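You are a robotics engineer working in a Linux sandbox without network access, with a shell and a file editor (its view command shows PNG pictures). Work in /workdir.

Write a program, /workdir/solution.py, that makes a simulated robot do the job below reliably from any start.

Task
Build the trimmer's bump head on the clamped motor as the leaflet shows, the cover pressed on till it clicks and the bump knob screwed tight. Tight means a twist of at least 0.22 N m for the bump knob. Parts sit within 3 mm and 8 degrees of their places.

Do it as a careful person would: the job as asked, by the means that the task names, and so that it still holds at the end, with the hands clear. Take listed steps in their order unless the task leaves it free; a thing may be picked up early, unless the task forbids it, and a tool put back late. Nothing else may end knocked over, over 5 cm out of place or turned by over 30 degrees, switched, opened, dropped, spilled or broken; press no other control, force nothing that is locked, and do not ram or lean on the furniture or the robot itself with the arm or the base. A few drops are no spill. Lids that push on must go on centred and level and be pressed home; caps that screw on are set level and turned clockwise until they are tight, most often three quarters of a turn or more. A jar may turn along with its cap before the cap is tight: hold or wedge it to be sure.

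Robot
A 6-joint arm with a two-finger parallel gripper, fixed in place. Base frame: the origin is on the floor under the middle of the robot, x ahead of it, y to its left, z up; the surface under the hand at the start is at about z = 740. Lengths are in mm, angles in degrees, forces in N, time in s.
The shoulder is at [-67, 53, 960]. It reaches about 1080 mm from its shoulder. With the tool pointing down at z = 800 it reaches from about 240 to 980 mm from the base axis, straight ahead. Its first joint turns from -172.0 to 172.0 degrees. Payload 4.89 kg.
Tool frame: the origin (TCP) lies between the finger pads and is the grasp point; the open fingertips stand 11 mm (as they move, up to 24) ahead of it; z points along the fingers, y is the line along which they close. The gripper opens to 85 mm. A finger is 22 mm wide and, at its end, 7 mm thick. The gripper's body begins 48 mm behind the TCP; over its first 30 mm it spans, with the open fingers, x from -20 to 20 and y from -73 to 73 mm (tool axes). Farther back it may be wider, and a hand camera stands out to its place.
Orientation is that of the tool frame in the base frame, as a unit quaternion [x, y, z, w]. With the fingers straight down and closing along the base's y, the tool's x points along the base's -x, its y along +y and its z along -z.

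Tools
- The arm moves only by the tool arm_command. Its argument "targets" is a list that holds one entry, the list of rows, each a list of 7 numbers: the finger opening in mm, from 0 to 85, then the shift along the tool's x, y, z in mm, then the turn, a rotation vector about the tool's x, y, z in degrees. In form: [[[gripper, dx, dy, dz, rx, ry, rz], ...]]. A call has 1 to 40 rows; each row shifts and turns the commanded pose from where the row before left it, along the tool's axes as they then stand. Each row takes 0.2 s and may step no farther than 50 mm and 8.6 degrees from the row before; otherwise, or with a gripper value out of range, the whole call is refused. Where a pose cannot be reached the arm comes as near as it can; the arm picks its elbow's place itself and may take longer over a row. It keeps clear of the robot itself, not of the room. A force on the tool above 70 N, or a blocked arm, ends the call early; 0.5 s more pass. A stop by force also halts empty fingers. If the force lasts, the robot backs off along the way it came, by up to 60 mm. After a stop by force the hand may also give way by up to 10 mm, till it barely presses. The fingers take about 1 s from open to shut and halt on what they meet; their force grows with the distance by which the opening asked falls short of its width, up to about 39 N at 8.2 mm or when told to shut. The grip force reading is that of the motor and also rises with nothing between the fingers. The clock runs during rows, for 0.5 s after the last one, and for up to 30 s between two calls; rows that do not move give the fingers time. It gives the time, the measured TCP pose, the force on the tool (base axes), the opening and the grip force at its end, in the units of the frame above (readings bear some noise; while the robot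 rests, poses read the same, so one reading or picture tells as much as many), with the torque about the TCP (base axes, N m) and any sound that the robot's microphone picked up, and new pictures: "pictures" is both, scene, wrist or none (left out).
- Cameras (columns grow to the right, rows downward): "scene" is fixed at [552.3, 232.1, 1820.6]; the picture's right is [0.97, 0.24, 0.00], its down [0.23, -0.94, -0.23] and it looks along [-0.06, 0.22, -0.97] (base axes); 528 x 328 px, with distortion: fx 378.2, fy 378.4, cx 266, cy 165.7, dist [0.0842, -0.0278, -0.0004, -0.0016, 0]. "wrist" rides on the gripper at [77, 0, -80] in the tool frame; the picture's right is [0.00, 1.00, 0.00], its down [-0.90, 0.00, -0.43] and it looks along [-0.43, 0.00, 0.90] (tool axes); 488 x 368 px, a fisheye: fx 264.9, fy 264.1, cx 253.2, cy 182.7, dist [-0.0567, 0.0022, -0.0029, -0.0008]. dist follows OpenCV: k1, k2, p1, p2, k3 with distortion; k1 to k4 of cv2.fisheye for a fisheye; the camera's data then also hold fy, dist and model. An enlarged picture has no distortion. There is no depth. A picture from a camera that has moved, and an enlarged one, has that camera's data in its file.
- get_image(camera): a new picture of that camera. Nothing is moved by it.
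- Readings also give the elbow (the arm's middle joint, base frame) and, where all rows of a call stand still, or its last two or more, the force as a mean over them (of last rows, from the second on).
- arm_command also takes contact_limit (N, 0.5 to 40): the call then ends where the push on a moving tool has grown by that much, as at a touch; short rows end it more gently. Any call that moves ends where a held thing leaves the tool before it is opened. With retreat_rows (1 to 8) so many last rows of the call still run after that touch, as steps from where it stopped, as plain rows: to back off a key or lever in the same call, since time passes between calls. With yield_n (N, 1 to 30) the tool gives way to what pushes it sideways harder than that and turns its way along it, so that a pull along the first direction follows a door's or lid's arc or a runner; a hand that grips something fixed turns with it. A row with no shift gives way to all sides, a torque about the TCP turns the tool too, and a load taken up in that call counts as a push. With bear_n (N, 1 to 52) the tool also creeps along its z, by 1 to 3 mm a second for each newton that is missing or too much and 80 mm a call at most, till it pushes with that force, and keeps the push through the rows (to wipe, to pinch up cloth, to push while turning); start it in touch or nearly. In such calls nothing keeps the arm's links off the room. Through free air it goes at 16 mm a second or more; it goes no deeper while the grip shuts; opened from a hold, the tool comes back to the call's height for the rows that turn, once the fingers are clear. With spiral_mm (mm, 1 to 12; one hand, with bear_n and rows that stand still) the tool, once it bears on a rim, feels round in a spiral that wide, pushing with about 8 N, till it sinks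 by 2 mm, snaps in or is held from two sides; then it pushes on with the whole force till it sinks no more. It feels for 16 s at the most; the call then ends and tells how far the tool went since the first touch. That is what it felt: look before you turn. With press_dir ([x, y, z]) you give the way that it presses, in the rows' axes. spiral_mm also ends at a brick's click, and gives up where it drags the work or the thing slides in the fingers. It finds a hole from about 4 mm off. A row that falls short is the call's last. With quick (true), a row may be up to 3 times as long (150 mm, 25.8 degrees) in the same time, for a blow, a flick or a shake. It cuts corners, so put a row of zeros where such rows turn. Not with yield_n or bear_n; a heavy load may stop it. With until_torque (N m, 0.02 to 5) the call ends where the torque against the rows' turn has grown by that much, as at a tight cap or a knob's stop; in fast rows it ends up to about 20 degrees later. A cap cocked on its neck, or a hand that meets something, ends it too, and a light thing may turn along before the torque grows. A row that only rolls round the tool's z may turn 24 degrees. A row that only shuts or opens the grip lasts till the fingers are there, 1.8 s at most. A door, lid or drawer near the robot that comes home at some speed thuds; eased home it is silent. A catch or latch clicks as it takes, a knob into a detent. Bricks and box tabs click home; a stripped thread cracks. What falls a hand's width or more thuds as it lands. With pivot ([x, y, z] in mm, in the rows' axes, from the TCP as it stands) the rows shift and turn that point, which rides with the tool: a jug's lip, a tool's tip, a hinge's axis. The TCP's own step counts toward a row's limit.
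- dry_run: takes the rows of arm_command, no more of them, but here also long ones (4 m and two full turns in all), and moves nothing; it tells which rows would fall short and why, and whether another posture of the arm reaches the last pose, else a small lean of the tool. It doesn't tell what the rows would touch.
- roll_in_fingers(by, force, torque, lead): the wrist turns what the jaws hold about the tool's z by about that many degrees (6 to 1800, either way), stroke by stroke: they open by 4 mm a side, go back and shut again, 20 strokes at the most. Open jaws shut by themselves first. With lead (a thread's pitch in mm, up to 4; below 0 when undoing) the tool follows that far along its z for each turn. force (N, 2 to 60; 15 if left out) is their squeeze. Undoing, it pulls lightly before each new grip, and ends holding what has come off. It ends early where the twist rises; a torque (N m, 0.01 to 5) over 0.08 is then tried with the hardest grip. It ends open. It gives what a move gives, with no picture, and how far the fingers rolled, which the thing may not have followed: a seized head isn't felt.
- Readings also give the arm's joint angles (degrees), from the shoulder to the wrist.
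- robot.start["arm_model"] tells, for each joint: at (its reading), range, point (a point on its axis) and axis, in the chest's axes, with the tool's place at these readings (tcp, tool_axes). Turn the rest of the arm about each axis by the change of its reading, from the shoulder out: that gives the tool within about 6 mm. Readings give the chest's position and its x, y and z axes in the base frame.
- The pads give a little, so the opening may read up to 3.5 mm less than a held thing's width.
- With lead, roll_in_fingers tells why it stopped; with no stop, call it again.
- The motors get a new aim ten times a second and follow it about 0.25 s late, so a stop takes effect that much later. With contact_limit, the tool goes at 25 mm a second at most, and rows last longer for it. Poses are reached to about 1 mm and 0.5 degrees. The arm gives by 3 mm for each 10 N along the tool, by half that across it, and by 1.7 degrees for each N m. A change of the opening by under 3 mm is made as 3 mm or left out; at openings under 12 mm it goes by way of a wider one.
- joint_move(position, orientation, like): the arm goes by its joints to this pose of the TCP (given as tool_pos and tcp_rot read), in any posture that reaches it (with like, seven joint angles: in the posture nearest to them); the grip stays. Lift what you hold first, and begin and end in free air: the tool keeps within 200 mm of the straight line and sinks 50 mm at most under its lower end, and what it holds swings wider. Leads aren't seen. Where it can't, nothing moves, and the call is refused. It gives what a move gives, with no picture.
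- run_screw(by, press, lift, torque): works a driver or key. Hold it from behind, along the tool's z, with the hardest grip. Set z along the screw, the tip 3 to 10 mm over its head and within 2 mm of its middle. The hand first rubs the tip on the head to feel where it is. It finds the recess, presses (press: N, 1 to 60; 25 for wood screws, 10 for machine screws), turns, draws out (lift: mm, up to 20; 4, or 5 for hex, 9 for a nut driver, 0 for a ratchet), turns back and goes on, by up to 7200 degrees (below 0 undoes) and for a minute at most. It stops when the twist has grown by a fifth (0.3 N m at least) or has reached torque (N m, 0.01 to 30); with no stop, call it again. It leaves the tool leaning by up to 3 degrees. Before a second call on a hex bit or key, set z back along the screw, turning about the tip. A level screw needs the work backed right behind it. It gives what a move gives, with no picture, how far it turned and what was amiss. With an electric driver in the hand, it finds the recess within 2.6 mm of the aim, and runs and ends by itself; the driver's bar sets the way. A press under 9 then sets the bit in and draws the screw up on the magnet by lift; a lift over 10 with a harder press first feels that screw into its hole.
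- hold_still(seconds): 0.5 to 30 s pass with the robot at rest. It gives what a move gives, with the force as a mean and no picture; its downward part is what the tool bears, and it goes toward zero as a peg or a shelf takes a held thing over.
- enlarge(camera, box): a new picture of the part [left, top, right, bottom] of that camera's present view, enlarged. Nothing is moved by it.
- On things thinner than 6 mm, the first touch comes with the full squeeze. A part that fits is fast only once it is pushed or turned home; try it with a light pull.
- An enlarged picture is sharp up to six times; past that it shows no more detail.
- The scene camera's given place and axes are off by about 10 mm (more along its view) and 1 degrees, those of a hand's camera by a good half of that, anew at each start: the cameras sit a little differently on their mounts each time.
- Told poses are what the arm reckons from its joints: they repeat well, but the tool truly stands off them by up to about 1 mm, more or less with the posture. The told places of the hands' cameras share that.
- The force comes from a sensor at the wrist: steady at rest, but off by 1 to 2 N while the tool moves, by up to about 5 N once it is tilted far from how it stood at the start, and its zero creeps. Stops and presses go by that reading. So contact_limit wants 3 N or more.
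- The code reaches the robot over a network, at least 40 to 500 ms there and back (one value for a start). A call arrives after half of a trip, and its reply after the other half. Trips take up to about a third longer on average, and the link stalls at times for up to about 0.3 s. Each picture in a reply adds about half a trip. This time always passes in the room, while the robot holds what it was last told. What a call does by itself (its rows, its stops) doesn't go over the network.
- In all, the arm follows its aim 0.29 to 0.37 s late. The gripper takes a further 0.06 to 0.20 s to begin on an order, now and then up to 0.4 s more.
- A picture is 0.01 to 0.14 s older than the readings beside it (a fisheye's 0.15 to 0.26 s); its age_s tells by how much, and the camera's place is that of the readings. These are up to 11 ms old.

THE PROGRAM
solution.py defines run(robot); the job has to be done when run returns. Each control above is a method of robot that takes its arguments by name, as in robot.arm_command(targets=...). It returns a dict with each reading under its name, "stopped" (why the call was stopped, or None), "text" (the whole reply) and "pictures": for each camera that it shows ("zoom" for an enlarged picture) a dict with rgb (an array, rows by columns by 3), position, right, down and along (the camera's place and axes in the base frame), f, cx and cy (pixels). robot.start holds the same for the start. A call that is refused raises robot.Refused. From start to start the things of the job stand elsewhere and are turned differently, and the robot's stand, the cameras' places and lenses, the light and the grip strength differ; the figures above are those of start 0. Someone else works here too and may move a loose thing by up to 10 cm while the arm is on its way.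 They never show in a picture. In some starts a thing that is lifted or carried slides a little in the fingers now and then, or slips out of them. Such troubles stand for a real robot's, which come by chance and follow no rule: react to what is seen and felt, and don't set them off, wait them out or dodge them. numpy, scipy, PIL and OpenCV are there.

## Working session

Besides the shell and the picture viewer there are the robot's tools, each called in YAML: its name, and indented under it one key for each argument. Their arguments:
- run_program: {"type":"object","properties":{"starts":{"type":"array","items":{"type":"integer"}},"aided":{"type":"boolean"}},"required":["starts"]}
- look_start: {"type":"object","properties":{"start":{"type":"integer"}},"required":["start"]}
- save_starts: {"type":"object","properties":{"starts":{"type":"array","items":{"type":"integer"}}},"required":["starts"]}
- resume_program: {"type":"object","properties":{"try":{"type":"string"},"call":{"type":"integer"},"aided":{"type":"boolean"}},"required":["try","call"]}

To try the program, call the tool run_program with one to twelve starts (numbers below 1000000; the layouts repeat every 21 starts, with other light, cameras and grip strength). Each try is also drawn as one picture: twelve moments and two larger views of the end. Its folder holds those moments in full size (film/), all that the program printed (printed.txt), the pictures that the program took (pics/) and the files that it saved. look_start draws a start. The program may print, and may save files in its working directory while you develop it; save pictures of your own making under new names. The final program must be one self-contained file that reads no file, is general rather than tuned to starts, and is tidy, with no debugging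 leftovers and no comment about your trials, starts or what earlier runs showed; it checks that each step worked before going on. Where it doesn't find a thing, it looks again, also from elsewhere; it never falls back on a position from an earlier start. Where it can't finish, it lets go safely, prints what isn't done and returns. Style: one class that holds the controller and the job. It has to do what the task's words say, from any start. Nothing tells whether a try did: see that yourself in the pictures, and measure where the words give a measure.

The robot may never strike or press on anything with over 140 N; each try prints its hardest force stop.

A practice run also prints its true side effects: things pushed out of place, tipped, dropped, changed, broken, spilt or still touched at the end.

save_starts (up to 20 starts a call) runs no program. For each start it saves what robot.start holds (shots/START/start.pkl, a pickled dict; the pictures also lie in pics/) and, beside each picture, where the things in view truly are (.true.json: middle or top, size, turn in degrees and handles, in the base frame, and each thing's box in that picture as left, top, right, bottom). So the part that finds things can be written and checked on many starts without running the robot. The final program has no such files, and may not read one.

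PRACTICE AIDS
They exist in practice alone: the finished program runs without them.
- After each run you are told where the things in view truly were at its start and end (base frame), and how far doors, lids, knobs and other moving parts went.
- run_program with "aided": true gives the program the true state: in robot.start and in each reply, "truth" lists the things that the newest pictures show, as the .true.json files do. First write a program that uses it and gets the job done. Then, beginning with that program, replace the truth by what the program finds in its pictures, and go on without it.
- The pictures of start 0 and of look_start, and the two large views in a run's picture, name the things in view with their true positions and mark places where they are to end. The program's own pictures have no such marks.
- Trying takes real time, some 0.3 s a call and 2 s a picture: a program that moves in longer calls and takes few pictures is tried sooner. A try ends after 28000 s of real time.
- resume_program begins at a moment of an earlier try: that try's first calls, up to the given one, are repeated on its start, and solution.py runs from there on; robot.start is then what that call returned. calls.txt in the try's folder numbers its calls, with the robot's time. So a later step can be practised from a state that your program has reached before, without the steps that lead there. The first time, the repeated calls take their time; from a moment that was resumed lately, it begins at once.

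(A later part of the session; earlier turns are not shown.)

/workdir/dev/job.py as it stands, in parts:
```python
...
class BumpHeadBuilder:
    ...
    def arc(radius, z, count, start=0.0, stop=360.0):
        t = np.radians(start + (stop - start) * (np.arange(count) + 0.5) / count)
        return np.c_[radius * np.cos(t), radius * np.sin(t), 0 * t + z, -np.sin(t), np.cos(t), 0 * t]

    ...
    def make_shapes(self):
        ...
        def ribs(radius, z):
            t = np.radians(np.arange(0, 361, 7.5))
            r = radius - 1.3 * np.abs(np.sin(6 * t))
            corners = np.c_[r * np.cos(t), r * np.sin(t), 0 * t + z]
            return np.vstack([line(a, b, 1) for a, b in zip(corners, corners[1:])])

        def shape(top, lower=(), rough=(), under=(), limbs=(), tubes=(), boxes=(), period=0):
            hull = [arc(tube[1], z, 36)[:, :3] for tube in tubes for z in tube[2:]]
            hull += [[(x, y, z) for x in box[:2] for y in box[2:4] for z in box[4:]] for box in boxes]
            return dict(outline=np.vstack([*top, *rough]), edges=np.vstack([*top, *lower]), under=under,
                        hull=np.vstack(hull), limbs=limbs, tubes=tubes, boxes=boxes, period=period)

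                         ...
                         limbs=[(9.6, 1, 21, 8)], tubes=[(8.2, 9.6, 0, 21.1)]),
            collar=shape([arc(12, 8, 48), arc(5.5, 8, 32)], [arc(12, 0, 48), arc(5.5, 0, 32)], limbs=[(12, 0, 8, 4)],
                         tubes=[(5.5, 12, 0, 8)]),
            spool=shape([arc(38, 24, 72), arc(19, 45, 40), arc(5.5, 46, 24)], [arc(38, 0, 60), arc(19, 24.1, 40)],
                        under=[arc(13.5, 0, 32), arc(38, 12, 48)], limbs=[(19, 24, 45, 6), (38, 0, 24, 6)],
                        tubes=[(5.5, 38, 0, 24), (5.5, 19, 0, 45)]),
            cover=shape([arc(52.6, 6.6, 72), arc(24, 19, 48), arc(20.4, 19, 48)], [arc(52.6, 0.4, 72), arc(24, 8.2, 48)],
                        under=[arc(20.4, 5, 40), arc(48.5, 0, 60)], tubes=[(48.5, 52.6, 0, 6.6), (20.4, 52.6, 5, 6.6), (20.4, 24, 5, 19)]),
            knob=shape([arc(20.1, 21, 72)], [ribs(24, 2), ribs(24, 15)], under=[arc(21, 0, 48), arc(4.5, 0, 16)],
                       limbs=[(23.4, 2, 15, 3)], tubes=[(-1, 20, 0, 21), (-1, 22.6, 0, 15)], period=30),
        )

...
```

```bash
cd /workdir; sed -n 420,820p dev/job.py
```

```text
        for turn in (0, 40, -40, 90, -90):
            for lean in (0, -15, -30, 15):
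                goal = self.look_pose(point, twist + turn, distance, lean)
                if self.reachable(goal, hand) and self.clearance(goal, hand) > 12:
                    self.travel(goal)
                    self.jaws(85)
                    return True
        return False

    def plan_view(self, view, centre, half, pixel, z):
        """The picture redrawn as a map of the level plane at z, and the offsets of its rows and columns."""
        steps = np.arange(-round(half / pixel), round(half / pixel) + 1) * pixel
        x, y = np.meshgrid(centre[0] + steps, centre[1] + steps)
        grid = self.project(view, np.stack([x, y, 0 * x + z], axis=2))
        middle = len(steps) // 2
        shrink = np.linalg.norm(grid[middle, middle + 1] - grid[middle, middle])
        image = cv2.GaussianBlur(view['image'], (0, 0), np.clip(0.45 * shrink, 0.3, 8))
        return self.sample(image, grid), steps

    def table_map(self, view, centre, half):
        """A grid of points on the table, how their colours differ from the wood's, and by how many deviations."""
        plan, steps = self.plan_view(view, centre, half, 2.5, TABLE)
        x, y = np.meshgrid(steps, steps)
        points = np.stack([centre[0] + x, centre[1] + y, 0 * x + TABLE], axis=2)
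        seen = self.in_picture(view, points) & (np.hypot(x, y) < half)
        terms = np.stack([(x / half) ** i * (y / half) ** j for i in range(4) for j in range(4 - i)], axis=2)
        colour = np.log(plan + 8)
        cast = np.ptp(colour - np.median(colour[seen], axis=0), axis=2)
        wood = seen & (cast <= np.median(cast[seen]))
        for _ in range(7):
            odd = colour - terms @ np.linalg.lstsq(terms[wood][::5], colour[wood][::5], rcond=None)[0]
            strange = np.sqrt((odd @ self.inv(np.cov(odd[wood].T) + 1.5e-4 * np.eye(3)) * odd).sum(axis=2))
            wood = seen & (strange < 3)
        return points, odd, strange * seen

    # ---------------------------------------------------------------- finding and measuring

    @staticmethod
    def edge_field(image, grain):
        """The edges' direction at each pixel as cosine and sine of twice their normal's angle; zero where there is none."""
        gx, gy = (cv2.Sobel(np.sqrt(image + 4), -1, *d) / 8 for d in ((1, 0), (0, 1)))
        c, s, energy = (cv2.GaussianBlur(v.sum(axis=2), (0, 0), 0.8) for v in (gx * gx - gy * gy, 2 * gx * gy, gx * gx + gy * gy))
        return c / (energy + grain), s / (energy + grain)

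    def search(self, view, kind, centre, half, count=1, yaws=None):
        """The upright poses near the centre at which the picture's edges run most like the thing's outline."""
        edges = self.shapes[kind]['outline']
        radius = np.hypot(edges[:, 0], edges[:, 1]).max()
        pixel = np.clip(radius / 20, 0.5, 2.5)
        size = int(radius / pixel) + 2
        levels = []
        for z in np.unique(edges[:, 2]):
            plan, steps = self.plan_view(view, centre, half + size * pixel, pixel, centre[2] + z)
            levels.append((edges[edges[:, 2] == z], *self.edge_field(plan, 0.12)))
        if yaws is None:
            yaws = np.arange(0, self.shapes[kind]['period'] or 1, 6.0 if radius > 30 else 10.0)
        best, turn = np.full(plan.shape[:2], -1, np.float32), np.zeros(plan.shape[:2], np.float32)
        for yaw in yaws:
            score, R = 0, self.frame(turn=(0, 0, yaw))
            for level, c, s in levels:
                cells = np.round(self.apply(R, level[:, :3]) / pixel).astype(int) + size
                tx, ty, _ = self.apply(R, level[:, 3:]).T
                for field, weights in ((c, ty * ty - tx * tx), (s, -2 * tx * ty)):
                    kernel = np.zeros((2 * size + 1,) * 2, np.float32)
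                    np.add.at(kernel, (cells[:, 1], cells[:, 0]), weights / len(edges))
                    score = score + cv2.filter2D(field, -1, kernel)
            turn[score > best] = yaw
            best = np.maximum(best, score)
        inner = slice(size, -size)
        best, turn, steps = best[inner, inner].copy(), turn[inner, inner], steps[inner]
        found = []
        for _ in range(count):
            row, column = np.unravel_index(best.argmax(), best.shape)
            pose = self.frame((centre[0] + steps[column], centre[1] + steps[row], centre[2]), (0, 0, turn[row, column]))
            found.append((float(best[row, column]), pose))
            cv2.circle(best, (int(column), int(row)), int(0.4 * size), -1, -1)
        return found

    @staticmethod
    def hidden(shape, points, eye):
        rays = eye - points
        rays /= np.linalg.norm(rays, axis=1, keepdims=True)
        along = np.r_[np.arange(0.6, 10, 0.8), np.arange(10, 120, 1.6)]
        x, y, z = np.moveaxis(points[:, None] + rays[:, None] * along[:, None], 2, 0)
        r, skin = np.hypot(x, y), 0.12
        hit = np.zeros(r.shape, bool)
        for r0, r1, z0, z1 in shape['tubes']:
            hit |= (r > r0 + skin) & (r < r1 - skin) & (z > z0 + skin) & (z < z1 - skin)
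        for x0, x1, y0, y1, z0, z1 in shape['boxes']:
            hit |= (x > x0 + skin) & (x < x1 - skin) & (y > y0 + skin) & (y < y1 - skin) & (z > z0 + skin) & (z < z1 - skin)
        return hit.any(axis=1)

    def own_edges(self, view, kind, pose):
        """The edge points that the thing turns towards the camera."""
        shape, eye = self.shapes[kind], self.apply(self.inv(pose), self.camera(view)[:3, 3])
        edges = [shape['edges'], *(shape['under'] if pose[2, 2] < 0.7 else ())]
        for radius, low, high, count in shape['limbs']:
            for side in (-1, 1):
                angle = np.arctan2(eye[1], eye[0]) + side * np.arccos(min(1.0, radius / (np.hypot(*eye[:2]) + 1e-9)))
                foot = radius * np.cos(angle), radius * np.sin(angle)
                edges.append(self.line((*foot, low), (*foot, high), count))
        edges = np.vstack(edges)
        return edges[~self.hidden(shape, edges[:, :3], eye)]

    def in_sight(self, view, points, others):
        """Which points are in the picture, hidden neither by the other things nor by the fingers."""
        seen, eye = self.in_picture(view, points), self.camera(view)[:3, 3]
        blockers = [(self.shapes[name], T, points) for name, T in others]
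        if view['camera'] == 'wrist':
            nearer = eye + (points - eye) * np.minimum(1, 150 / np.linalg.norm(points - eye, axis=1, keepdims=True))
            blockers.append((self.fingers(view['gap']), view['tool'], nearer))
        for body, T, starts in blockers:
            into = self.inv(T)
            seen[seen] = ~self.hidden(body, self.apply(into, starts[seen]), self.apply(into, eye))
        return seen

    def seen_edges(self, view, kind, pose, others=()):
        edges = self.own_edges(view, kind, pose)
        return edges[self.in_sight(view, self.apply(pose, edges[:, :3]), others)]

    def weighed_edges(self, view, kind, pose, others):
        """The edge points in sight and the share of each in the outline; the shares add up to less than 1 if much is hidden."""
        edges = self.own_edges(view, kind, pose)
        points = self.apply(pose, edges[:, :3])
        pixels, seen = self.project(view, points), self.in_sight(view, points, others)
        shares = 1 / np.exp(-cdist(pixels, pixels, 'sqeuclidean') / (0.03 * pixels.var(axis=0).sum())).sum(axis=1)
        return edges[seen], shares[seen] / max(shares[seen].sum(), 0.55 * shares.sum())

    def trace(self, view, edges, pose):
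        """The edge points' pixels, and the tangents and normals there."""
        pixels = self.project(view, self.apply(pose, edges[:, :3]))
        tangent = self.project(view, self.apply(pose, edges[:, :3] + 0.1 * edges[:, 3:])) - pixels
        tangent /= np.linalg.norm(tangent, axis=1, keepdims=True) + 1e-9
        return pixels, tangent, tangent[:, ::-1] * (-1, 1)

    @staticmethod
    def sample(image, pixels):
        return cv2.remap(image, pixels.astype(np.float32), None, cv2.INTER_LINEAR, borderMode=cv2.BORDER_REPLICATE)

    def match_edges(self, view, edges, pose, span):
        """For each edge point, the clearest step in the picture within span pixels across the edge."""
        pixels, tangent, normal = self.trace(view, edges, pose)
        across = np.arange(-span - 2, span + 2.01, 0.5)
        profile = np.mean([self.sample(view['image'], (pixels + along * tangent)[:, None] + across[:, None] * normal[:, None])
                           for along in (-3, -1.5, 0, 1.5, 3)], axis=0)
        slope = np.linalg.norm(profile[:, 4:] - profile[:, :-4], axis=2) / 2
        left, middle, right, across = slope[:, :-2], slope[:, 1:-1], slope[:, 2:], across[3:-3]
        merit = np.sqrt(middle) * (middle >= left) * (middle > right) * np.exp(-(across / span) ** 2)
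        best = np.arange(len(merit)), merit.argmax(axis=1)
        a, b, c = left[best], middle[best], right[best]
        offset = across[best[1]] + 0.25 * np.clip((a - c) / np.minimum(a - 2 * b + c, -1e-6), -2, 2)
        return pixels + offset[:, None] * normal, normal, np.clip((b - 1) / 6, 0, 1) * (merit[best] > 0)

    def fit(self, views, kind, pose, spread, spans=(8, 5, 3, 2), others=(), axes=None, mount_spread=(0,) * 6):
        """Moves the pose till the thing's edges lie on the pictures' edges, and tells the share of them that do.

        spread is the doubt in the pose's shift and turn along the axes, mount_spread that in the camera's mount.
        """
        sigma = np.array([*spread, *mount_spread], float)
        free, camera = sigma > 0, views[0]['camera']
        mount, values = self.mounts[camera], np.zeros(free.sum())
        axes = pose if axes is None else axes

        def unpack(values):
            v = np.zeros(12)
            v[free] = values
            self.mounts[camera] = mount @ self.frame(v[6:9], v[9:])
            return axes @ self.frame(v[:3], v[3:6]) @ self.inv(axes) @ pose

        def misses(values):
            T = unpack(values)
            return np.concatenate([((self.project(view, self.apply(T, edges[:, :3])) - found) * normal).sum(axis=1)
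                                   for view, edges, found, normal, _ in matches])

        for span in spans:
            T = unpack(values)
            seen = [(view, self.seen_edges(view, kind, T, others)) for view in views]
            matches = [(view, edges, *self.match_edges(view, edges, T, span)) for view, edges in seen if len(edges) > 12]
            if not matches:
                return unpack(0 * values), 0.0
            weight, prior = np.concatenate([match[4] for match in matches]), 1 / sigma[free] ** 2
            for _ in range(4):
                miss = misses(values)
                slopes = np.array([misses(values + 0.01 * e) - miss for e in np.eye(len(values))]).T / 0.01
                w = weight / (max(0.5, span / 5) ** 2 + miss ** 2) / 4
                values = values - np.linalg.solve(slopes.T * w @ slopes + np.diag(prior), slopes.T @ (w * miss) + prior * values)
        quality = float(np.mean((weight > 0.1) * (np.abs(misses(values)) < 1.3)))
        return unpack(values), quality

    def merit(self, view, kind, pose, others):
        """Up to 1 for the picture's edges lying on the part's, and up to 1 more for their running the same way."""
        edges, shares = self.weighed_edges(view, kind, pose, others)
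        if len(edges) <= 12:
            return 0.0
        pixels, tangent, normal = self.trace(view, edges, pose)
        found, _, clear = self.match_edges(view, edges, pose, 2)

        def change(way, strip):
            grid = pixels[:, None] + np.linspace(-3, 3, 5)[:, None] * strip[:, None]
            step = self.sample(view['image'], grid + 1.5 * way[:, None]) - self.sample(view['image'], grid - 1.5 * way[:, None])
            return (step.mean(axis=1) ** 2).sum(axis=1)

        across, along = change(normal, tangent), 4 * change(tangent, normal / 2)
        lying = (clear > 0.1) * (np.linalg.norm(found - pixels, axis=1) < 1.3)
        return float(shares @ (lying + (across - along) / (across + along + 36)))

    def locate(self, view, kind, guesses, doubt, spread, axes=np.eye(4), tries=6):
        """The merit (0 to 2) and pose of the best match, with each guess slid by up to doubt along the axes."""
        others = self.head()
        screens = others if max(doubt) <= 10 else ()
        scale = view['f'] / np.linalg.norm(self.camera(view)[:3, 3] - guesses[0][:3, 3])
        step = max(1.5 / scale, max(doubt) / 24)
        shrink = 1 / (step * scale)
        field = np.dstack(self.edge_field(cv2.resize(view['image'], None, fx=shrink, fy=shrink, interpolation=cv2.INTER_AREA), 0.04))
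        grid = np.meshgrid(*[np.arange(-round(half / step), round(half / step) + 1) * step for half in doubt])
        shifts, peaks = np.reshape(grid, (3, -1)).T @ axes[:3, :3].T, []
        for pose in guesses:
            (edges, shares), middle = self.weighed_edges(view, kind, pose, screens), self.middle(kind, pose)
            if len(edges) > 30:
                pixels, _, normal = self.trace(view, edges, pose)
                moves = shrink * (self.project(view, middle + shifts) - self.project(view, middle))
                wanted = shares[:, None] * np.c_[normal[:, 0] ** 2 - normal[:, 1] ** 2, 2 * normal[:, 0] * normal[:, 1]]
                score = np.tensordot(self.sample(field, shrink * (pixels + 0.5) - 0.5 + moves[:, None]), wanted)
                for _ in range(3):
                    best = score.argmax()
                    peaks.append((score[best], self.frame(shifts[best]) @ pose))
                    score[np.linalg.norm(moves - moves[best], axis=1) < 3.5] = -1
        spans = [span for span in (18, 12, 8, 5, 3) if span < (2 * step + 0.4) * scale] + [2]
        best = 0.0, None
        for _, pose in sorted(peaks, key=lambda peak: -peak[0])[:tries]:
            about = self.frame(self.middle(kind, pose) - axes[:3, 3]) @ axes
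            pose = self.fit([view], kind, pose, spread, spans, others, about)[0]
            best = max(best, (self.merit(view, kind, pose, others), pose), key=lambda match: match[0])
        return best

    # ---------------------------------------------------------------- surveying the table

    def park(self, side):
        """Swings the arm out of the scene camera's view of the work."""
        eye = self.camera_frame(self.robot.start['pictures']['scene'])
        middle = eye[:3, 3] + eye[:3, 2] * (TABLE - eye[2, 3]) / eye[2, 2]
        away = 1 if self.wrap(self.bearing(middle) - self.bearing(eye[:3, 3])) > 0 else -1
        angle = self.bearing(middle) + 50 * away * side
        place = self.shoulder + self.apply(self.frame(turn=(0, 0, angle)), (ELBOW_ROOM, 0, 0))
        self.lift(max(1.0, TRAVEL - self.tool[2, 3]))
        self.move(self.upright((*place[:2], TABLE + 300), angle))
        return middle

    def find_motor(self):
        for side in (1, -1):
            middle = self.park(side)
            view = self.overview()
            score, pose = self.search(view, 'motor', middle, 450)[0]
            pose, quality = self.fit([view], 'motor', pose, (3, 3, 0, 0, 0, 4))
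            if score > 0.5:
                self.motor = pose
                return view
        raise RuntimeError('the motor was not found')

    def find_leaflet(self, view):
        yaws = self.yaw_of(self.motor) + np.arange(-45, 46, 1.5)
        score, pose = self.search(view, 'leaflet', self.apply(self.motor, (0, 250, 0)), 250, yaws=yaws)[0]
        self.leaflet = pose if score > 0.65 else None

    def calibrate(self):
        """Measures the motor's pose and the hand camera's true mount from views all round the motor."""
        self.jaws(85)
        hand, views = self.hand_points(85), []
        for twist, distance, lean in ((0, 260, -10), (30, 230, 0), (70, 230, 0), (115, 225, 0), (90, 260, -25),
                                      (0, 230, -25), (-60, 230, 0), (-115, 225, 0), (-90, 260, 20), (0, 190, 10)):
            goal = self.look_pose(self.apply(self.motor, (0, 0, 45)), twist, distance, lean)
            if not self.reachable(goal, hand) or self.clearance(goal, hand) < 12:
                continue
            self.travel(goal)
            view = self.close_up(self.apply(self.motor, (0, 0, 15)), 90 if views else 130)
            if not views:
                yaws = self.yaw_of(self.motor) + np.arange(-6, 7, 2)
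                self.motor = self.search(view, 'motor', self.motor[:3, 3], 60, yaws=yaws)[0][1]
            views.append(view)
            self.refine_motor(views, (16, 10, 6, 3))
            if len(views) > 1:
                views.append(self.close_up(self.apply(self.motor, (0, 0, 90)), 30))
        quality = self.refine_motor(views, (5, 3, 2, 2)) if len(views) > 6 else 0
        if quality < 0.6:
            raise RuntimeError('the motor could not be measured')
        self.table = self.motor[2, 3]

    def refine_motor(self, views, spans):
        self.motor[2, 3] = TABLE
        self.motor, quality = self.fit(views, 'motor', self.motor, (8, 8, 0.2, 0, 0, 2), spans,
                                       mount_spread=(5, 5, 5, 0.6, 0.6, 0.6))
        return quality

    def prepare(self):
        view = self.find_motor()
        self.find_leaflet(view)
        seen = self.motor.copy()
        self.calibrate()
        self.mounts['scene'] = self.inv(view['told']) @ self.motor @ self.inv(seen) @ view['told']
        self.fit([view], 'motor', self.motor, (0,) * 6, (5, 3, 2), mount_spread=(10, 10, 20, 0.5, 0.5, 1))
        self.find_leaflet(view)
        self.take_stock(view, self.motor[:3, 3], 500)
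        self.find_clutter(view)

    def missing(self, kind):
        return sum(name == kind for name, _ in STEPS) > sum(part['kind'] == kind for part in self.loose + self.built)

    def take_stock(self, view, centre, half):
        """Looks on the table round the centre for the parts whose places are not known."""
        centre = (*centre[:2], self.table)
        points, odd, strange = self.table_map(view, centre, half + 100)
        for kind, size in PARTS.items():
            def likely(pose):
                away = np.hypot(*np.moveaxis(points[..., :2] - pose[:2, 3], 2, 0)) - size['radius']
                body, ring = (away < 0) & (strange > 5), (away > 10) & (away < 22)
                if self.room(pose[None, :3, 3])[0] < 0.5 * size['radius'] or body.sum() <= 0.5 * (away < 0).sum():
                    return False
                if np.hypot(*(pose[:3, 3] - self.shoulder)[:2]) < ELBOW_ROOM - 70:
                    return False
                around = strange[ring][self.room(points[ring]) > 6]
                return np.sum((around > 0) & (around < 7)) > 0.6 * len(around) and np.median(odd[body], axis=0) @ size['tint'] >= 0

            for score, pose in self.search(view, kind, centre, half, 60) if self.missing(kind) else ():
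                if score > 0.2 and self.missing(kind) and likely(pose):
                    pose, quality = self.fit([view], kind, pose, (2, 2, 0, 0, 0, 4), (3, 2, 2))
                    self.note(kind, score + quality, pose)

    def note(self, kind, merit, pose):
        """Lists a find, unless the hand has twice gone to that place in vain."""
        if merit > UNEXPECTED and sum(np.linalg.norm(self.middle(kind, pose) - place) < 8 for place in self.vain) < 2:
            self.loose.append(dict(kind=kind, pose=pose))

    def patches(self, view, centre, half, contrast, margin):
        """The points of each patch that differs from the wood and is not seen through a known thing."""
        points, _, strange = self.table_map(view, centre, half)
        mask = cv2.morphologyEx(np.uint8(strange > contrast), cv2.MORPH_OPEN, np.ones((3, 3))) > 0
        mask[mask] = self.in_sight(view, points[mask], ())
        for z in (0, 10, 20, 35, 50, 70, 90, 110):
            rays = self.camera(view)[:3, 3] - points[mask]
            mask[mask] = self.room(points[mask] + z * rays / rays[:, 2:]) > margin
        count, labels = cv2.connectedComponents(np.uint8(mask))
        return [points[labels == label] for label in range(1, count)]

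    def find_clutter(self, view):
        """Maps the large things on the table that are no part of the job."""
        patches = [patch for patch in self.patches(view, self.motor[:3, 3], 650, 9, 15) if len(patch) > 1000]
        self.clutter = cKDTree(np.vstack(patches)[:, :2]) if patches else None

    def rests(self, kind):
        """The ways in which a part may come to rest: small ones lie flat, large ones may also lean on something."""
        tilts = (0, 90) if PARTS[kind]['radius'] < 15 else range(0, 61 if kind == 'housing' else 181, 10)
        spins = dict(eyelet=(0, 90), knob=(0, 15), housing=(0, 45, 90, 135)).get(kind, (0,))
        return [self.frame(turn=(0, tilt, 0)) @ self.frame(turn=(0, 0, spin)) for tilt in tilts for spin in spins if tilt or not spin]

    def examine(self, kind, place, doubt):
        """Looks from where the hand is for a part that rests near the place in any way."""
        rests = [self.resting(kind, place, rest) for rest in self.rests(kind)]
        view = self.close_up(self.middle(kind, rests[0]), 1.3 * PARTS[kind]['radius'] + doubt + 6)
        best = 0.0, None
        for pose in rests:
            match = self.locate(view, kind, self.turned(kind, pose, range(0, 360, 10)), (doubt, doubt, 0), (2, 2, 1, 3, 3, 4))
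            best = max(best, match, key=lambda match: match[0])
            if best[0] > CERTAIN:
                break
        self.note(kind, *best)

    def scan(self, kind, place, twist=0.0):
        """Looks over the table round the place with the hand's camera."""
        place, size = (*place[:2], self.table), PARTS[kind]
        if not self.face(place, 310, twist):
            return
        view = self.close_up(place, 200)
        self.take_stock(view, place, 170)
        part = self.at_hand(kind)
        if part:
            self.forget(part)
            self.examine(kind, part['pose'][:3, 3], 8 + size['radius'] / 4)
        patches = [patch for patch in self.patches(view, place, 260, 5, 4) if 0.1 < len(patch) / size['radius'] ** 2 < 4]
        for middle in sorted((patch.mean(axis=0) for patch in patches), key=lambda middle: np.linalg.norm(middle - place))[:6]:
            if not self.at_hand(kind):
                ray = self.camera(view)[:3, 3] - middle
                self.examine(kind, (*(middle + ray * size['height'] / 2 / ray[2])[:2], self.table), 10 + size['radius'] / 2)

    def look_on_head(self, kind, seat):
        """Looks for a part that has stuck on or above its seat."""
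        if self.face(self.apply(self.motor, (0, 0, 85)), 200):
            view = self.close_up((*seat[:2, 3], TABLE + 95), PARTS[kind]['radius'] + 30)
            poses = [self.raised(seat, rise) for rise in np.arange(0, self.table + SHAFT_TIP - seat[2, 3], 4)]
            guesses = [guess for pose in poses for guess in self.turned(kind, pose, range(0, 180, 6))]
            self.note(kind, *self.locate(view, kind, guesses, (4, 4, 0), (2, 2, 3, 4, 4, 4), tries=12))

    def look_round_head(self, kind, twist):
        """Looks, patch by patch, for a part that lies in the housing or close to the motor."""
        if not self.face(self.apply(self.motor, (0, 0, 30)), 250, twist):
            return
        inside = self.arc(25, 53, 6)[:6 * (PARTS[kind]['radius'] < 15), :3]
        places = self.apply(self.motor, np.vstack([inside, self.arc(68, 2, 10)[:, :3]]))
        view = self.close_up(self.apply(self.motor, (0, 0, 30)), 150)
        for place in places[self.in_sight(view, places + (0, 0, PARTS[kind]['height']), self.head())]:
            if not self.at_hand(kind):
                self.examine(kind, place, 24 if place[2] < TABLE + 20 else 16)
```

```bash
cd /workdir; sed -n 820,1190p dev/job.py
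```

```text
                self.examine(kind, place, 24 if place[2] < TABLE + 20 else 16)

    def survey(self, side):
        self.park(side)
        self.take_stock(self.overview(), self.motor[:3, 3], 520)

    def at_hand(self, kind):
        return next((part for part in self.loose if part['kind'] == kind), None)

    def forget(self, part):
        self.loose = [other for other in self.loose if other is not part]

    def looks(self, kind, seat):
        """Takes one look after another for a lost part: along its last way, at the head, then all over the table."""
        trail = self.trail or [self.motor[:3, 3]]
        way, gap = trail[-1] - trail[0], np.hypot(*(trail[-1] - self.motor[:3, 3])[:2])
        for share in (0.3, 0.9) if np.hypot(*way[:2]) > 120 else (0.5,):
            yield self.scan(kind, trail[0] + share * way)
        if gap < 80:
            yield self.look_on_head(kind, seat)
        for twist in (0, 110, -110):
            if twist:
                yield self.scan(kind, trail[0] + 0.6 * way, twist)
            if gap < 200:
                yield self.look_round_head(kind, twist)
        for side in (1, -1):
            yield self.survey(side)
        places = self.apply(self.motor, [(x, y, 0) for x in range(-400, 401, 200) for y in (-230, -50, 130)])
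        for place in sorted(places, key=lambda place: np.linalg.norm(place - trail[0])):
            yield self.scan(kind, place)

    def find(self, kind, seat):
        looks = self.looks(kind, seat)
        while not self.at_hand(kind):
            if next(looks, StopIteration) is StopIteration:
                raise RuntimeError(f'the {kind} was not found')
        return self.at_hand(kind)

    # ---------------------------------------------------------------- taking a part

    def grips(self, kind):
        """Ways to hold a part: the TCP's pose in its frame, the width held, and whether it can be fitted so."""
        part = PARTS[kind]
        if kind == 'housing':
            holds = [(self.frame(turn=(0, 0, at + side)) @ self.frame((0, 45.1, 0), (0, 0, flip)), part['width'], True)
                     for at in range(-45, 46, 15) for side in (0, 180) for flip in (0, 180)]
        elif kind == 'eyelet':
            holds = [(self.frame(turn=(0, 0, at)), part['width'] if at % 180 else 17.0, at % 180 > 0) for at in range(0, 360, 90)]
        else:
            holds = [(self.frame(turn=(0, 0, at)), part['width'], True) for at in range(0, 360, 10)]
        ways = [(0, 0), (6, 0), (6, -7), (6, 7)] if part['radius'] < 15 else [(0, 0)]
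        for (place, width, proper), (tighter, shift) in product(holds, ways):
            for lean in (0, 7, -7, 14, -14, 20, -20, 26, -26, 34, -34, 42, -42):
                sink = 11 * np.sin(np.radians(abs(lean))) if kind in ('collar', 'cover') else 5 * np.sin(np.radians(abs(lean)))
                tips = self.upright((shift, 0, part['tips'] + sink), 0) @ self.frame(turn=(0, lean, 0))
                pose = place @ tips @ self.frame((0.15 * lean, 0, -self.reach(width)))
                fits = proper and not (kind == 'knob' and lean) and not shift
                yield dict(pose=pose, width=width, wide=part['wide'] + width - part['width'] - tighter,
                           cost=0.4 * abs(lean) + 12 * (not fits) + tighter, proper=fits)

    def righting_grips(self, kind, pose):
        """Ways to hold a fallen part across the way that it has to be turned; a small one may be moved by its ends."""
        (height, width), up, size = FALLEN[kind], pose[2, :3], PARTS[kind]
        level = np.degrees(np.arctan2(up[1], up[0]))
        if kind == 'eyelet':
            level, width = 90 * round(level / 90), 17.0 if abs(up[0]) > 0.7 else width
        turns = range(0, 360, 90 if kind == 'eyelet' else 15) if up[2] < -0.98 else (level, level + 180)
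        holds = [(self.upright((0, 0, height), at), width, 0) for at in turns]
        if size['radius'] < 15:
            holds += [(self.frame((0, 0, size['height'] / 2), (0, 0, level)) @ self.frame(turn=(side, 0, 0)), size['height'], 25)
                      for side in (90, -90)]
        for (hold, width, cost), lean, shift, margin in product(holds, range(-170, 181, 10), (0, -5, 5), (13, 6)):
            hold = hold @ self.frame(turn=(0, lean, 0))
            slant = np.degrees(np.arccos(np.clip(-(pose @ hold)[2, 2], -1, 1)))
            if slant < 52:
                yield dict(pose=hold @ self.frame((shift, 0, 5 - self.reach(width))), width=width, wide=min(85.0, width + margin),
                           cost=cost + 0.2 * (slant if cost else abs(lean - 15)) + abs(shift) + 13 - margin, proper=False)

    def plan_grip(self, part):
        """The best grip, with the way along which the hand comes and goes: its own axis, but plumb over the head."""
        kind, pose = part['kind'], part['pose']
        best, hands, low = (np.inf, None), {}, self.hull(kind, pose)[:, 2].min() < TABLE + 20
        for grip in self.righting_grips(kind, pose) if pose[2, 2] < 0.7 and kind in FALLEN else self.grips(kind):
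            T = pose @ grip['pose']
            cost, way = grip['cost'] + 0.02 * abs(self.twist(T)), -T[:3, 2] if low else np.array([0, 0, 1.0])
            if grip['wide'] not in hands:
                hands[grip['wide']] = self.hand_points(grip['wide'])
            if cost < best[0] and way[2] > 0.4 and self.reachable(T, hands[grip['wide']]):
                room = min(self.clearance(self.along(T, way, rise), hands[grip['wide']], part) for rise in (0, 20, 45))
                cost += 0.3 * max(0, 15 - room) + 4 * max(0, 4 - room) + 10 * max(0, 1 - room)
                best = min(best, (cost, dict(grip, room=room, way=way, low=low)), key=lambda item: item[0])
        if best[1] is None:
            raise RuntimeError(f'the {kind} is out of reach')
        return best[1]

    def sight(self, part, doubt):
        """Measures a loose part anew with the hand's camera; false if it is not where it was thought to be."""
        kind, pose = part['kind'], part['pose']
        view = self.close_up(self.middle(kind, pose), PARTS[kind]['radius'] + doubt + 6)
        flat = pose[2, 2] > 0.7 and self.room(self.hull(kind, pose), part).min() > 3 and pose[2, 3] < self.table + 3
        if flat:
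            pose = self.frame((*pose[:2, 3], self.table), (0, 0, self.yaw_of(pose)))
        guesses = self.turned(kind, pose, range(-84, 91, 6))
        merit, pose = self.locate(view, kind, guesses, (doubt, doubt, 0), (2, 2, 0, 0, 0, 4) if flat else (2, 2, 1.5, 3, 3, 4))
        if merit > EXPECTED:
            part['pose'] = pose
        return merit > EXPECTED

    def approach(self, part):
        """Brings the open fingers right over a part, looking on the way; returns the grip, or None if it is gone."""
        near = False
        for _ in range(6):
            grip, before = self.plan_grip(part), part['pose']
            self.jaws(grip['wide'])
            goal, heights = before @ grip['pose'], self.hull(part['kind'], before)[:, 2]
            tips = max(heights.max() + 10, heights.min() + (0 if near else 70))
            goal = self.along(goal, grip['way'], tips - self.apply(goal, self.hand_points(grip['wide']))[:, 2].min())
            self.travel(goal, **(dict(contact_limit=8) if near else {}))
            if not self.sight(part, 10 if near else 22):
                break
            if near and self.apart(before, part['pose']) < 3 and np.linalg.norm(self.turn_of(self.inv(before) @ part['pose'])) < 10:
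                return grip
            near = self.apart(before, part['pose']) < 15
        return None

    def holding(self):
        return abs(self.state['finger_gap'] - self.held['width']) < 3.2 and 'left the tool' not in str(self.state['stopped'])

    def measure_held(self):
        """Measures how the upright part sits in the fingers, in which it may have slid; false if it is not seen there."""
        kind, pose = self.held['kind'], self.tool @ self.held['in_hand']
        view = self.close_up(self.middle(kind, pose), PARTS[kind]['radius'] + 12)
        axes = self.frame(turn=(0, 0, np.degrees(np.arctan2(self.tool[1, 1], self.tool[0, 1])) - 90))
        spread = (0.6, 1, 1.5, 0.7, 1, 1.5)
        merit, pose = self.locate(view, kind, self.turned(kind, pose, range(-6, 7, 2)), (0, 2, 8), spread, axes, 9)
        if merit and PARTS[kind]['radius'] > 30:
            merit, pose = self.locate(view, kind, self.turned(kind, pose, (0, -2, 2)), (0, 2, 2), spread, axes)
        if merit > EXPECTED:
            self.held['in_hand'] = self.inv(self.tool) @ pose
        return merit > EXPECTED

    def pick(self, part):
        """Tries once to take hold of a loose part and lift it."""
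        kind = part['kind']
        grip = self.approach(part)
        self.forget(part)
        middle = self.middle(kind, part['pose'])
        if grip is None:
            self.vain, self.trail = self.vain + [middle], self.trail or [middle]
            return False
        goal, way, self.trail = part['pose'] @ grip['pose'], grip['way'], [middle]
        self.settle(self.along(goal, way, self.tool[2, 3] - goal[2, 3]))
        self.move(goal, 4.0, contact_limit=6)
        if self.tool[2, 3] > goal[2, 3] + 4.5 or abs(self.jaws(0) - grip['width']) > 3.2:
            self.jaws(grip['wide'])
            self.move(self.along(self.tool, way, 60), 10.0)
            return False
        self.held = dict(grip, kind=kind, in_hand=self.inv(self.tool) @ part['pose'])
        if grip['low']:
            self.move(self.along(self.tool, way, 25), 8.0)
        elif self.lift(TABLE + SHAFT_TIP + 8 - self.hull(kind, part['pose'])[:, 2].min(), 4.0, contact_limit=15):
            self.let_go()
            return False
        return True

    def let_go(self, rise=50):
        """Takes the load off, opens the fingers a little and draws them up."""
        push = self.state['contact_force'][2]
        if push > 3:
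            self.lift(0.3 * (push - 2), 1.0)
        held, self.held = self.held, None
        self.trail = [(self.tool @ held['in_hand'])[:3, 3]]
        self.jaws(min(85, held['width'] + (5 if held['kind'] == 'eyelet' else 9)))
        self.lift(rise, 10.0)

    def free_place(self, radius):
        places = self.apply(self.motor, [(x, y, 0) for x in range(-300, 301, 20) for y in range(-160, 61, 20)])
        far = np.linalg.norm((places - self.shoulder)[:, :2], axis=1)
        way = np.linalg.norm(places - self.tool[:3, 3], axis=1)
        return places[np.argmax(np.minimum(self.room(places), radius + 70) - np.maximum(0, far - 800) - 0.02 * way)]

    def set_down(self):
        """Puts the held part on a free place: so near to upright that it rights itself, or else on its side."""
        kind, in_hand = self.held['kind'], self.held['in_hand']
        size, hand = PARTS[kind], self.hand_points(self.held['wide'])
        place, slant = self.free_place(size['radius']), np.degrees(np.arctan2(in_hand[0, 2], -in_hand[2, 2]))
        steady = int(0.57 * np.degrees(np.arctan2(size['radius'], size['height'] / 2)))
        options = []
        for tilt in [*range(0, steady, 10), 90, abs(slant)] if abs(in_hand[1, 2]) < 0.7 else [abs(slant)]:
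            for heading in range(0, 360, 15):
                lean = slant - np.sign(slant) * tilt
                T = self.upright((0, 0, 0), heading) @ self.frame(turn=(0, lean, 0))
                T = self.resting(kind, place, T @ in_hand) @ self.inv(in_hand)
                if abs(lean) < 72 and self.reachable(T, hand):
                    cost = tilt + 2 * max(0, abs(lean) - 45) + 0.05 * abs(self.twist(T)) + 8 * max(0, 15 - self.clearance(T, hand))
                    options.append((cost, T))
        if not options:
            raise RuntimeError(f'there is no place for the {kind}')
        goal = min(options, key=lambda option: option[0])[1]
        self.travel(self.raised(goal, 25))
        self.lift(-34, 1.5, contact_limit=5)
        self.let_go()
        pose = goal @ in_hand
        if pose[2, 2] > np.cos(np.radians(steady)):
            pose = self.resting(kind, place, self.frame(turn=-self.tilt_of(pose[:3, 2])) @ pose)
        self.loose.append(dict(kind=kind, pose=pose))

    # ---------------------------------------------------------------- fitting a part

    def height_over(self, seat):
        return (self.tool @ self.held['in_hand'])[2, 3] - seat[2, 3]

    def hover(self, seat):
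        """Holds the part level over its seat; returns the seat, turned as the part is, or None if it is not seen."""
        kind, hand = self.held['kind'], self.hand_points(self.held['width'] + 9)

        def cost(place):
            T = place @ self.inv(self.held['in_hand'])
            return (1000 * (not self.reachable(self.raised(T, 70), hand)) + abs(self.twist(T))
                    + 10 * max(0, -self.clearance(self.raised(T, 45), hand)))

        seat = min((seat @ self.frame(turn=(0, 0, turn)) for turn in range(0, 360, self.shapes[kind]['period'] or 10)), key=cost)
        over = self.raised(seat, self.motor[2, 3] + (92 if kind == 'eyelet' else SHAFT_TIP + 6) - seat[2, 3])
        self.travel(self.raised(over @ self.inv(self.held['in_hand']), 8))
        if not self.measure_held():
            return None
        self.settle(over @ self.inv(self.held['in_hand']))
        return seat

    def lower(self, seat):
        """Lowers the held part by touch, feeling round where it catches; true once it is seen down on its seat.

        The housing rocks under an eyelet that catches, so each new try with an eyelet begins above the rim.
        """
        kind = self.held['kind']
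        slack, rim = dict(cover=5, knob=10).get(kind, 3), 26 if kind == 'eyelet' else 0
        ring = [(radius * np.cos(angle), radius * np.sin(angle), 0) for radius, count in ((0.8, 6), (1.6, 8))
                for angle in np.pi / 2 + np.arange(count) * 2 * np.pi / count]
        centre, tries = seat, [(0, 0, 0)] * 2 + ring
        while tries:
            shift, before = tries.pop(0), max(self.height_over(seat), rim)
            goal = centre @ self.frame(shift) @ self.inv(self.held['in_hand'])
            if len(tries) <= len(ring):
                self.lift(before + 2.5 - self.height_over(seat), 4.0)
                self.settle(self.raised(goal, before + 2.5))
            self.move(self.raised(goal, -2), 1.2, contact_limit=4.5)
            if self.height_over(seat) < slack:
                self.measure_held()
                pose = self.tool @ self.held['in_hand']
                return self.height_over(seat) < slack and self.apart(pose, seat) < 2.5 and pose[2, 2] > np.cos(np.radians(6))
            if max(self.height_over(seat), rim) < before - 4:
                centre, tries = centre @ self.frame(shift), [(0, 0, 0)] + ring
        return False

    def press_cover(self):
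        """Presses the cover down till it clicks."""
        for _ in range(16):
            self.lift(-1.5, 0.5)
            if any(sound in str(self.state.get('heard')) for sound in ('snap', 'click')):
                return True
            if self.state['contact_force'][2] > 48:
                break
        return False

    def screw_knob(self, seat):
        """Starts the knob on its thread, then turns it stroke by stroke till it is down and tight."""
        pivot = [float(v) for v in self.held['in_hand'][:2, 3]] + [0.0]
        self.send([[0] * 6] * 3, bear_n=5)
        self.send([[0, 0, 0, 0, 0, 8]] * 16, bear_n=5, until_torque=KNOB_TORQUE, pivot=pivot)
        self.let_go(rise=0.1)
        grip = self.upright((*seat[:2, 3], seat[2, 3] + PARTS['knob']['tips'] + self.reach(46)), self.bearing(seat[:3, 3]))
        for _ in range(8):
            self.jaws(60)
            self.settle(self.raised(grip, np.clip(self.tool[2, 3] - 0.8 - grip[2, 3], 0, 8)))
            self.state = self.robot.roll_in_fingers(by=720, force=20, torque=KNOB_TORQUE, lead=KNOB_PITCH)
            self.opening = self.state['finger_gap']
            if self.state['stopped'] and self.knob_is_tight(grip):
                self.lift(50, 10.0)
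                return True
        self.lift(50, 10.0)
        return False

    def knob_is_tight(self, grip):
        """Turns the knob on in small steps with the hardest grip and reads the twist that it bears."""
        self.settle(grip)
        zero, twists = np.mean([self.twist_felt() for _ in range(2)]), []
        self.jaws(0)
        for _ in range(10):
            self.send([[0, 0, 0, 0, 0, 1]] * 2)
            twists = sorted(twists + [self.twist_felt() - zero for _ in range(5)])
            if twists[-4] > KNOB_TORQUE:
                break
        self.jaws(60)
        return twists[-4] > KNOB_TORQUE

    def inspect(self, kind, seat):
        """The part's measured pose if it is seen at its seat, else None."""
        for twist in (0, 70, -70):
            if self.face(self.middle(kind, seat), 200, twist):
                view = self.close_up(self.middle(kind, seat), PARTS[kind]['radius'] + 10)
                merit, pose = self.locate(view, kind, self.turned(kind, seat, range(-15, 16, 3)), (3.5, 3.5, 0), (1, 1, 1, 1, 1, 2))
                if merit > EXPECTED and np.linalg.norm((pose - seat)[:3, 3]) < 2.8:
                    return pose
        return None

    def put_on(self, kind, seat):
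        """Fits the held part and lets it go; false if it would not go home."""
        for _ in range(2):
            place = self.hover(seat)
            if place is None:
                break
            if self.lower(place):
                if kind == 'knob':
                    return self.screw_knob(seat)
                if kind != 'cover' or self.press_cover():
                    self.let_go()
                    return True
            self.lift(self.motor[2, 3] + SHAFT_TIP + 8 - seat[2, 3] - self.height_over(seat), 5.0)
        return False

    def attempt(self, kind, seat):
        """Fetches the part and tries to fit it: true if it is on, false if it would not go, None if it did not come to that."""
        if self.held:
            self.set_down()
        part = self.find(kind, seat)
        if kind not in ('cover', 'knob') and np.linalg.norm((part['pose'] - seat)[:3, 3]) < 2.8:
            self.forget(part)
            return True
        return self.put_on(kind, seat) if self.pick(part) and self.held['proper'] else None

    def install(self, kind, seat):
        misfits = 0
        for _ in range(16):
            try:
                fitted = self.attempt(kind, seat)
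                pose = self.inspect(kind, seat) if fitted else None
                if pose is not None:
                    self.built.append(dict(kind=kind, pose=pose))
                    self.trail, self.vain = [], []
                    return
                misfits += fitted is not None
            except InterruptedError as trouble:
                print(f'Trouble with the {kind}: {trouble}.')
                self.lift(20, 10.0)
            if misfits > 3:
                break
        raise RuntimeError(f'the {kind} could not be fitted')

    def seat_of(self, kind, place):
        if kind in ('eyelet', 'cover'):
            housing = self.built[0]['pose']
            return self.frame((*housing[:2, 3], self.motor[2, 3]), (0, 0, self.yaw_of(housing))) @ self.frame(place)
        return self.motor @ self.frame(place)

    def build(self):
        try:
            self.prepare()
            for kind, place in STEPS:
                self.install(kind, self.seat_of(kind, place))
        except (RuntimeError, InterruptedError, self.robot.Refused) as trouble:
            print(f'Stopped: {trouble}. Not done:', ', '.join(kind for kind, _ in STEPS[len(self.built):]))
            with suppress(RuntimeError, InterruptedError, self.robot.Refused):
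                if self.held:
                    self.set_down()
        self.held = None
        self.lift(max(20.0, TRAVEL + 30 - self.tool[2, 3]), 20.0)


def run(robot):
    BumpHeadBuilder(robot).build()
```

```bash
cd /workdir; python3 - <<'E'
s=open('dev/job.py').read()
old=s[s.index("            knob=shape("):s.index("        )\n\n    @staticmethod\n    def reach")]
new='''            knob=shape([arc(20.1, 21.4, 72)], [ribs(24, 2)], under=[arc(21, 0, 48), arc(4.5, 0, 16), ribs(24, 15)],
                       limbs=[(23.8, 2, 15, 3)], tubes=[(-1, 20, 0, 21.4), (-1, 22.35, 0, 15)], period=30),
'''
s=s.replace(old,new).replace("radius - 1.3 * np.abs","radius - 1.55 * np.abs")
open('dev/job.py','w').write(s)
E
cat dev/t16.py | head -60; cat dev/t20.py | head -70; nproc
```

```text
# re-score saved sight / in-hand / inspect views with the present code
from loc import *
import re
np.set_printoptions(suppress=True, precision=1, linewidth=200)
class Fake(BumpHeadBuilder):
    def close_up(self,*a): return self.v
    def face(self,*a): self.n=getattr(self,'n',0)+1; return self.n==1
    def locate(self,*a,**k):
        self.res=super().locate(*a,**k); return self.res
def cases(kind,tag,runs='018'):
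    for f in sorted(glob.glob('runs/%s_start*/fit_*_%s_%s*.jpg'%(runs,kind,tag))):
        vf=f.split('fit_')[0]+'view_%s.pkl'%f.split('fit_')[1][:3]
        b,v=ld(vf); b.__class__=Fake; b.v=v
        yield vf.split('start')[1].replace('/view_0',':')[:-4],b,v
def run1(b,v,kind,tag):
    if tag=='sight':
        part=b.at_hand(kind)
        if part is None: return None
        b.sight(part,22)
    elif tag=='measure_held': b.measure_held()
    else:
        b.inspect(kind,b.seat_of(*STEPS[len(b.built)]))
    m,pose=b.res
    ts=[t for t in v['truth'] if t['name']==N[kind]]
    e=min([np.array(t['centre'])-b.middle(kind,pose) for t in ts]+[np.full(3,99.)],key=np.linalg.norm) if pose is not None else np.full(3,99.)
    return m,pose,e
if __name__=='__main__':
  for kind in sys.argv[1].split(','):
    for tag in ('sight','measure_held','inspect'):
        out=[]
        for name,b,v in cases(kind,tag):
            r=run1(b,v,kind,tag)
            if r: out.append((r[0],name,r[2]))
        E=np.array([o[2] for o in out if np.linalg.norm(o[2])<6])
        print(kind,tag,' '.join('%.2f'%o[0] for o in sorted(out,key=lambda o:o[0])[:6]),'med %.2f'%np.median([o[0] for o in out]),'| worst',[o[1] for o in sorted(out,key=lambda o:o[0])[:3]],'err mean',E.mean(0),'sd',E.std(0))
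# examine on the saved views of a run: true cases and the former false matches
from t16 import *
from multiprocessing import Pool
def rows(run):
    out=[]
    for p in sorted(glob.glob('runs/%s_start*'%run)):
        for l in open(p+'/log.txt'):
            m=re.search(r'note examine (\w+) v(\d+) m (\S+) tilt (\d+) (\[.*?\]) true-est (\[.*?\]) tilt (\d+)',l)
            if m: out.append(dict(kind=m[1],f='%s/view_%03d.pkl'%(p,int(m[2])),name=p.split('start')[1]+':'+m[2],m=float(m[3]),at=np.array(eval(m[5])),e=np.array(eval(m[6])),tilt=int(m[7])))
    return out
class F2(Fake):
    def note(self,kind,m,pose): self.out=m,pose
def one(r):
    cv2.setNumThreads(1)
    b,v=ld(r['f']); b.__class__=F2; b.v=v; kind=r['kind']
    true=r['at']+r['e']; c=(true if r['true'] else r['at'])+(5,-6,0)
    level=b.table+(53 if c[2]>790 else 0)
    t0=time.time(); b.examine(kind,(c[0],c[1],level),16 if level>780 else 24); m,pose=b.out
    if pose is None: return r,0,0,99,0
    cv2.imwrite('v/ex/%s.jpg'%r['name'].replace(':','_'),show(b,v,kind,pose,b.head(),'%s %.2f'%(r['name'],m)))
    return r,m,np.degrees(np.arccos(pose[2,2].clip(-1,1))),np.linalg.norm(b.middle(kind,pose)-true),time.time()-t0
if __name__=='__main__':
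    import os; os.makedirs('v/ex',exist_ok=True)
    R=rows(sys.argv[1]); todo=[]
    for k in sys.argv[2].split(','):
        T=[dict(r,true=True) for r in R if r['kind']==k and (np.linalg.norm(r['e'])<14 or r['name'] in ('63:60',))]
        F=[]
        for r in sorted([r for r in R if r['kind']==k and np.linalg.norm(r['e'])>=45],key=lambda r:-r['m']):
            if all(np.linalg.norm(r['at']-q['at'])>6 for q in F): F.append(dict(r,true=False))
        todo+=T[:14]+F[:14]
    with Pool(2) as P: res=P.map(one,todo,1)
    for k in sys.argv[2].split(','):
        print(k,'TRUE',*['%s=%.2f(%d/%d,%.0f)'%(r['name'],m,t,r['tilt'],e) for r,m,t,e,_ in res if r['kind']==k and r['true']])
        print('   false',*['%s=%.2f(%d)'%(r['name'],m,t) for r,m,t,e,_ in sorted(res,key=lambda x:-x[1]) if r['kind']==k and not r['true']][:8],'%.1fs'%np.mean([x[4] for x in res if x[0]['kind']==k]))
2
```

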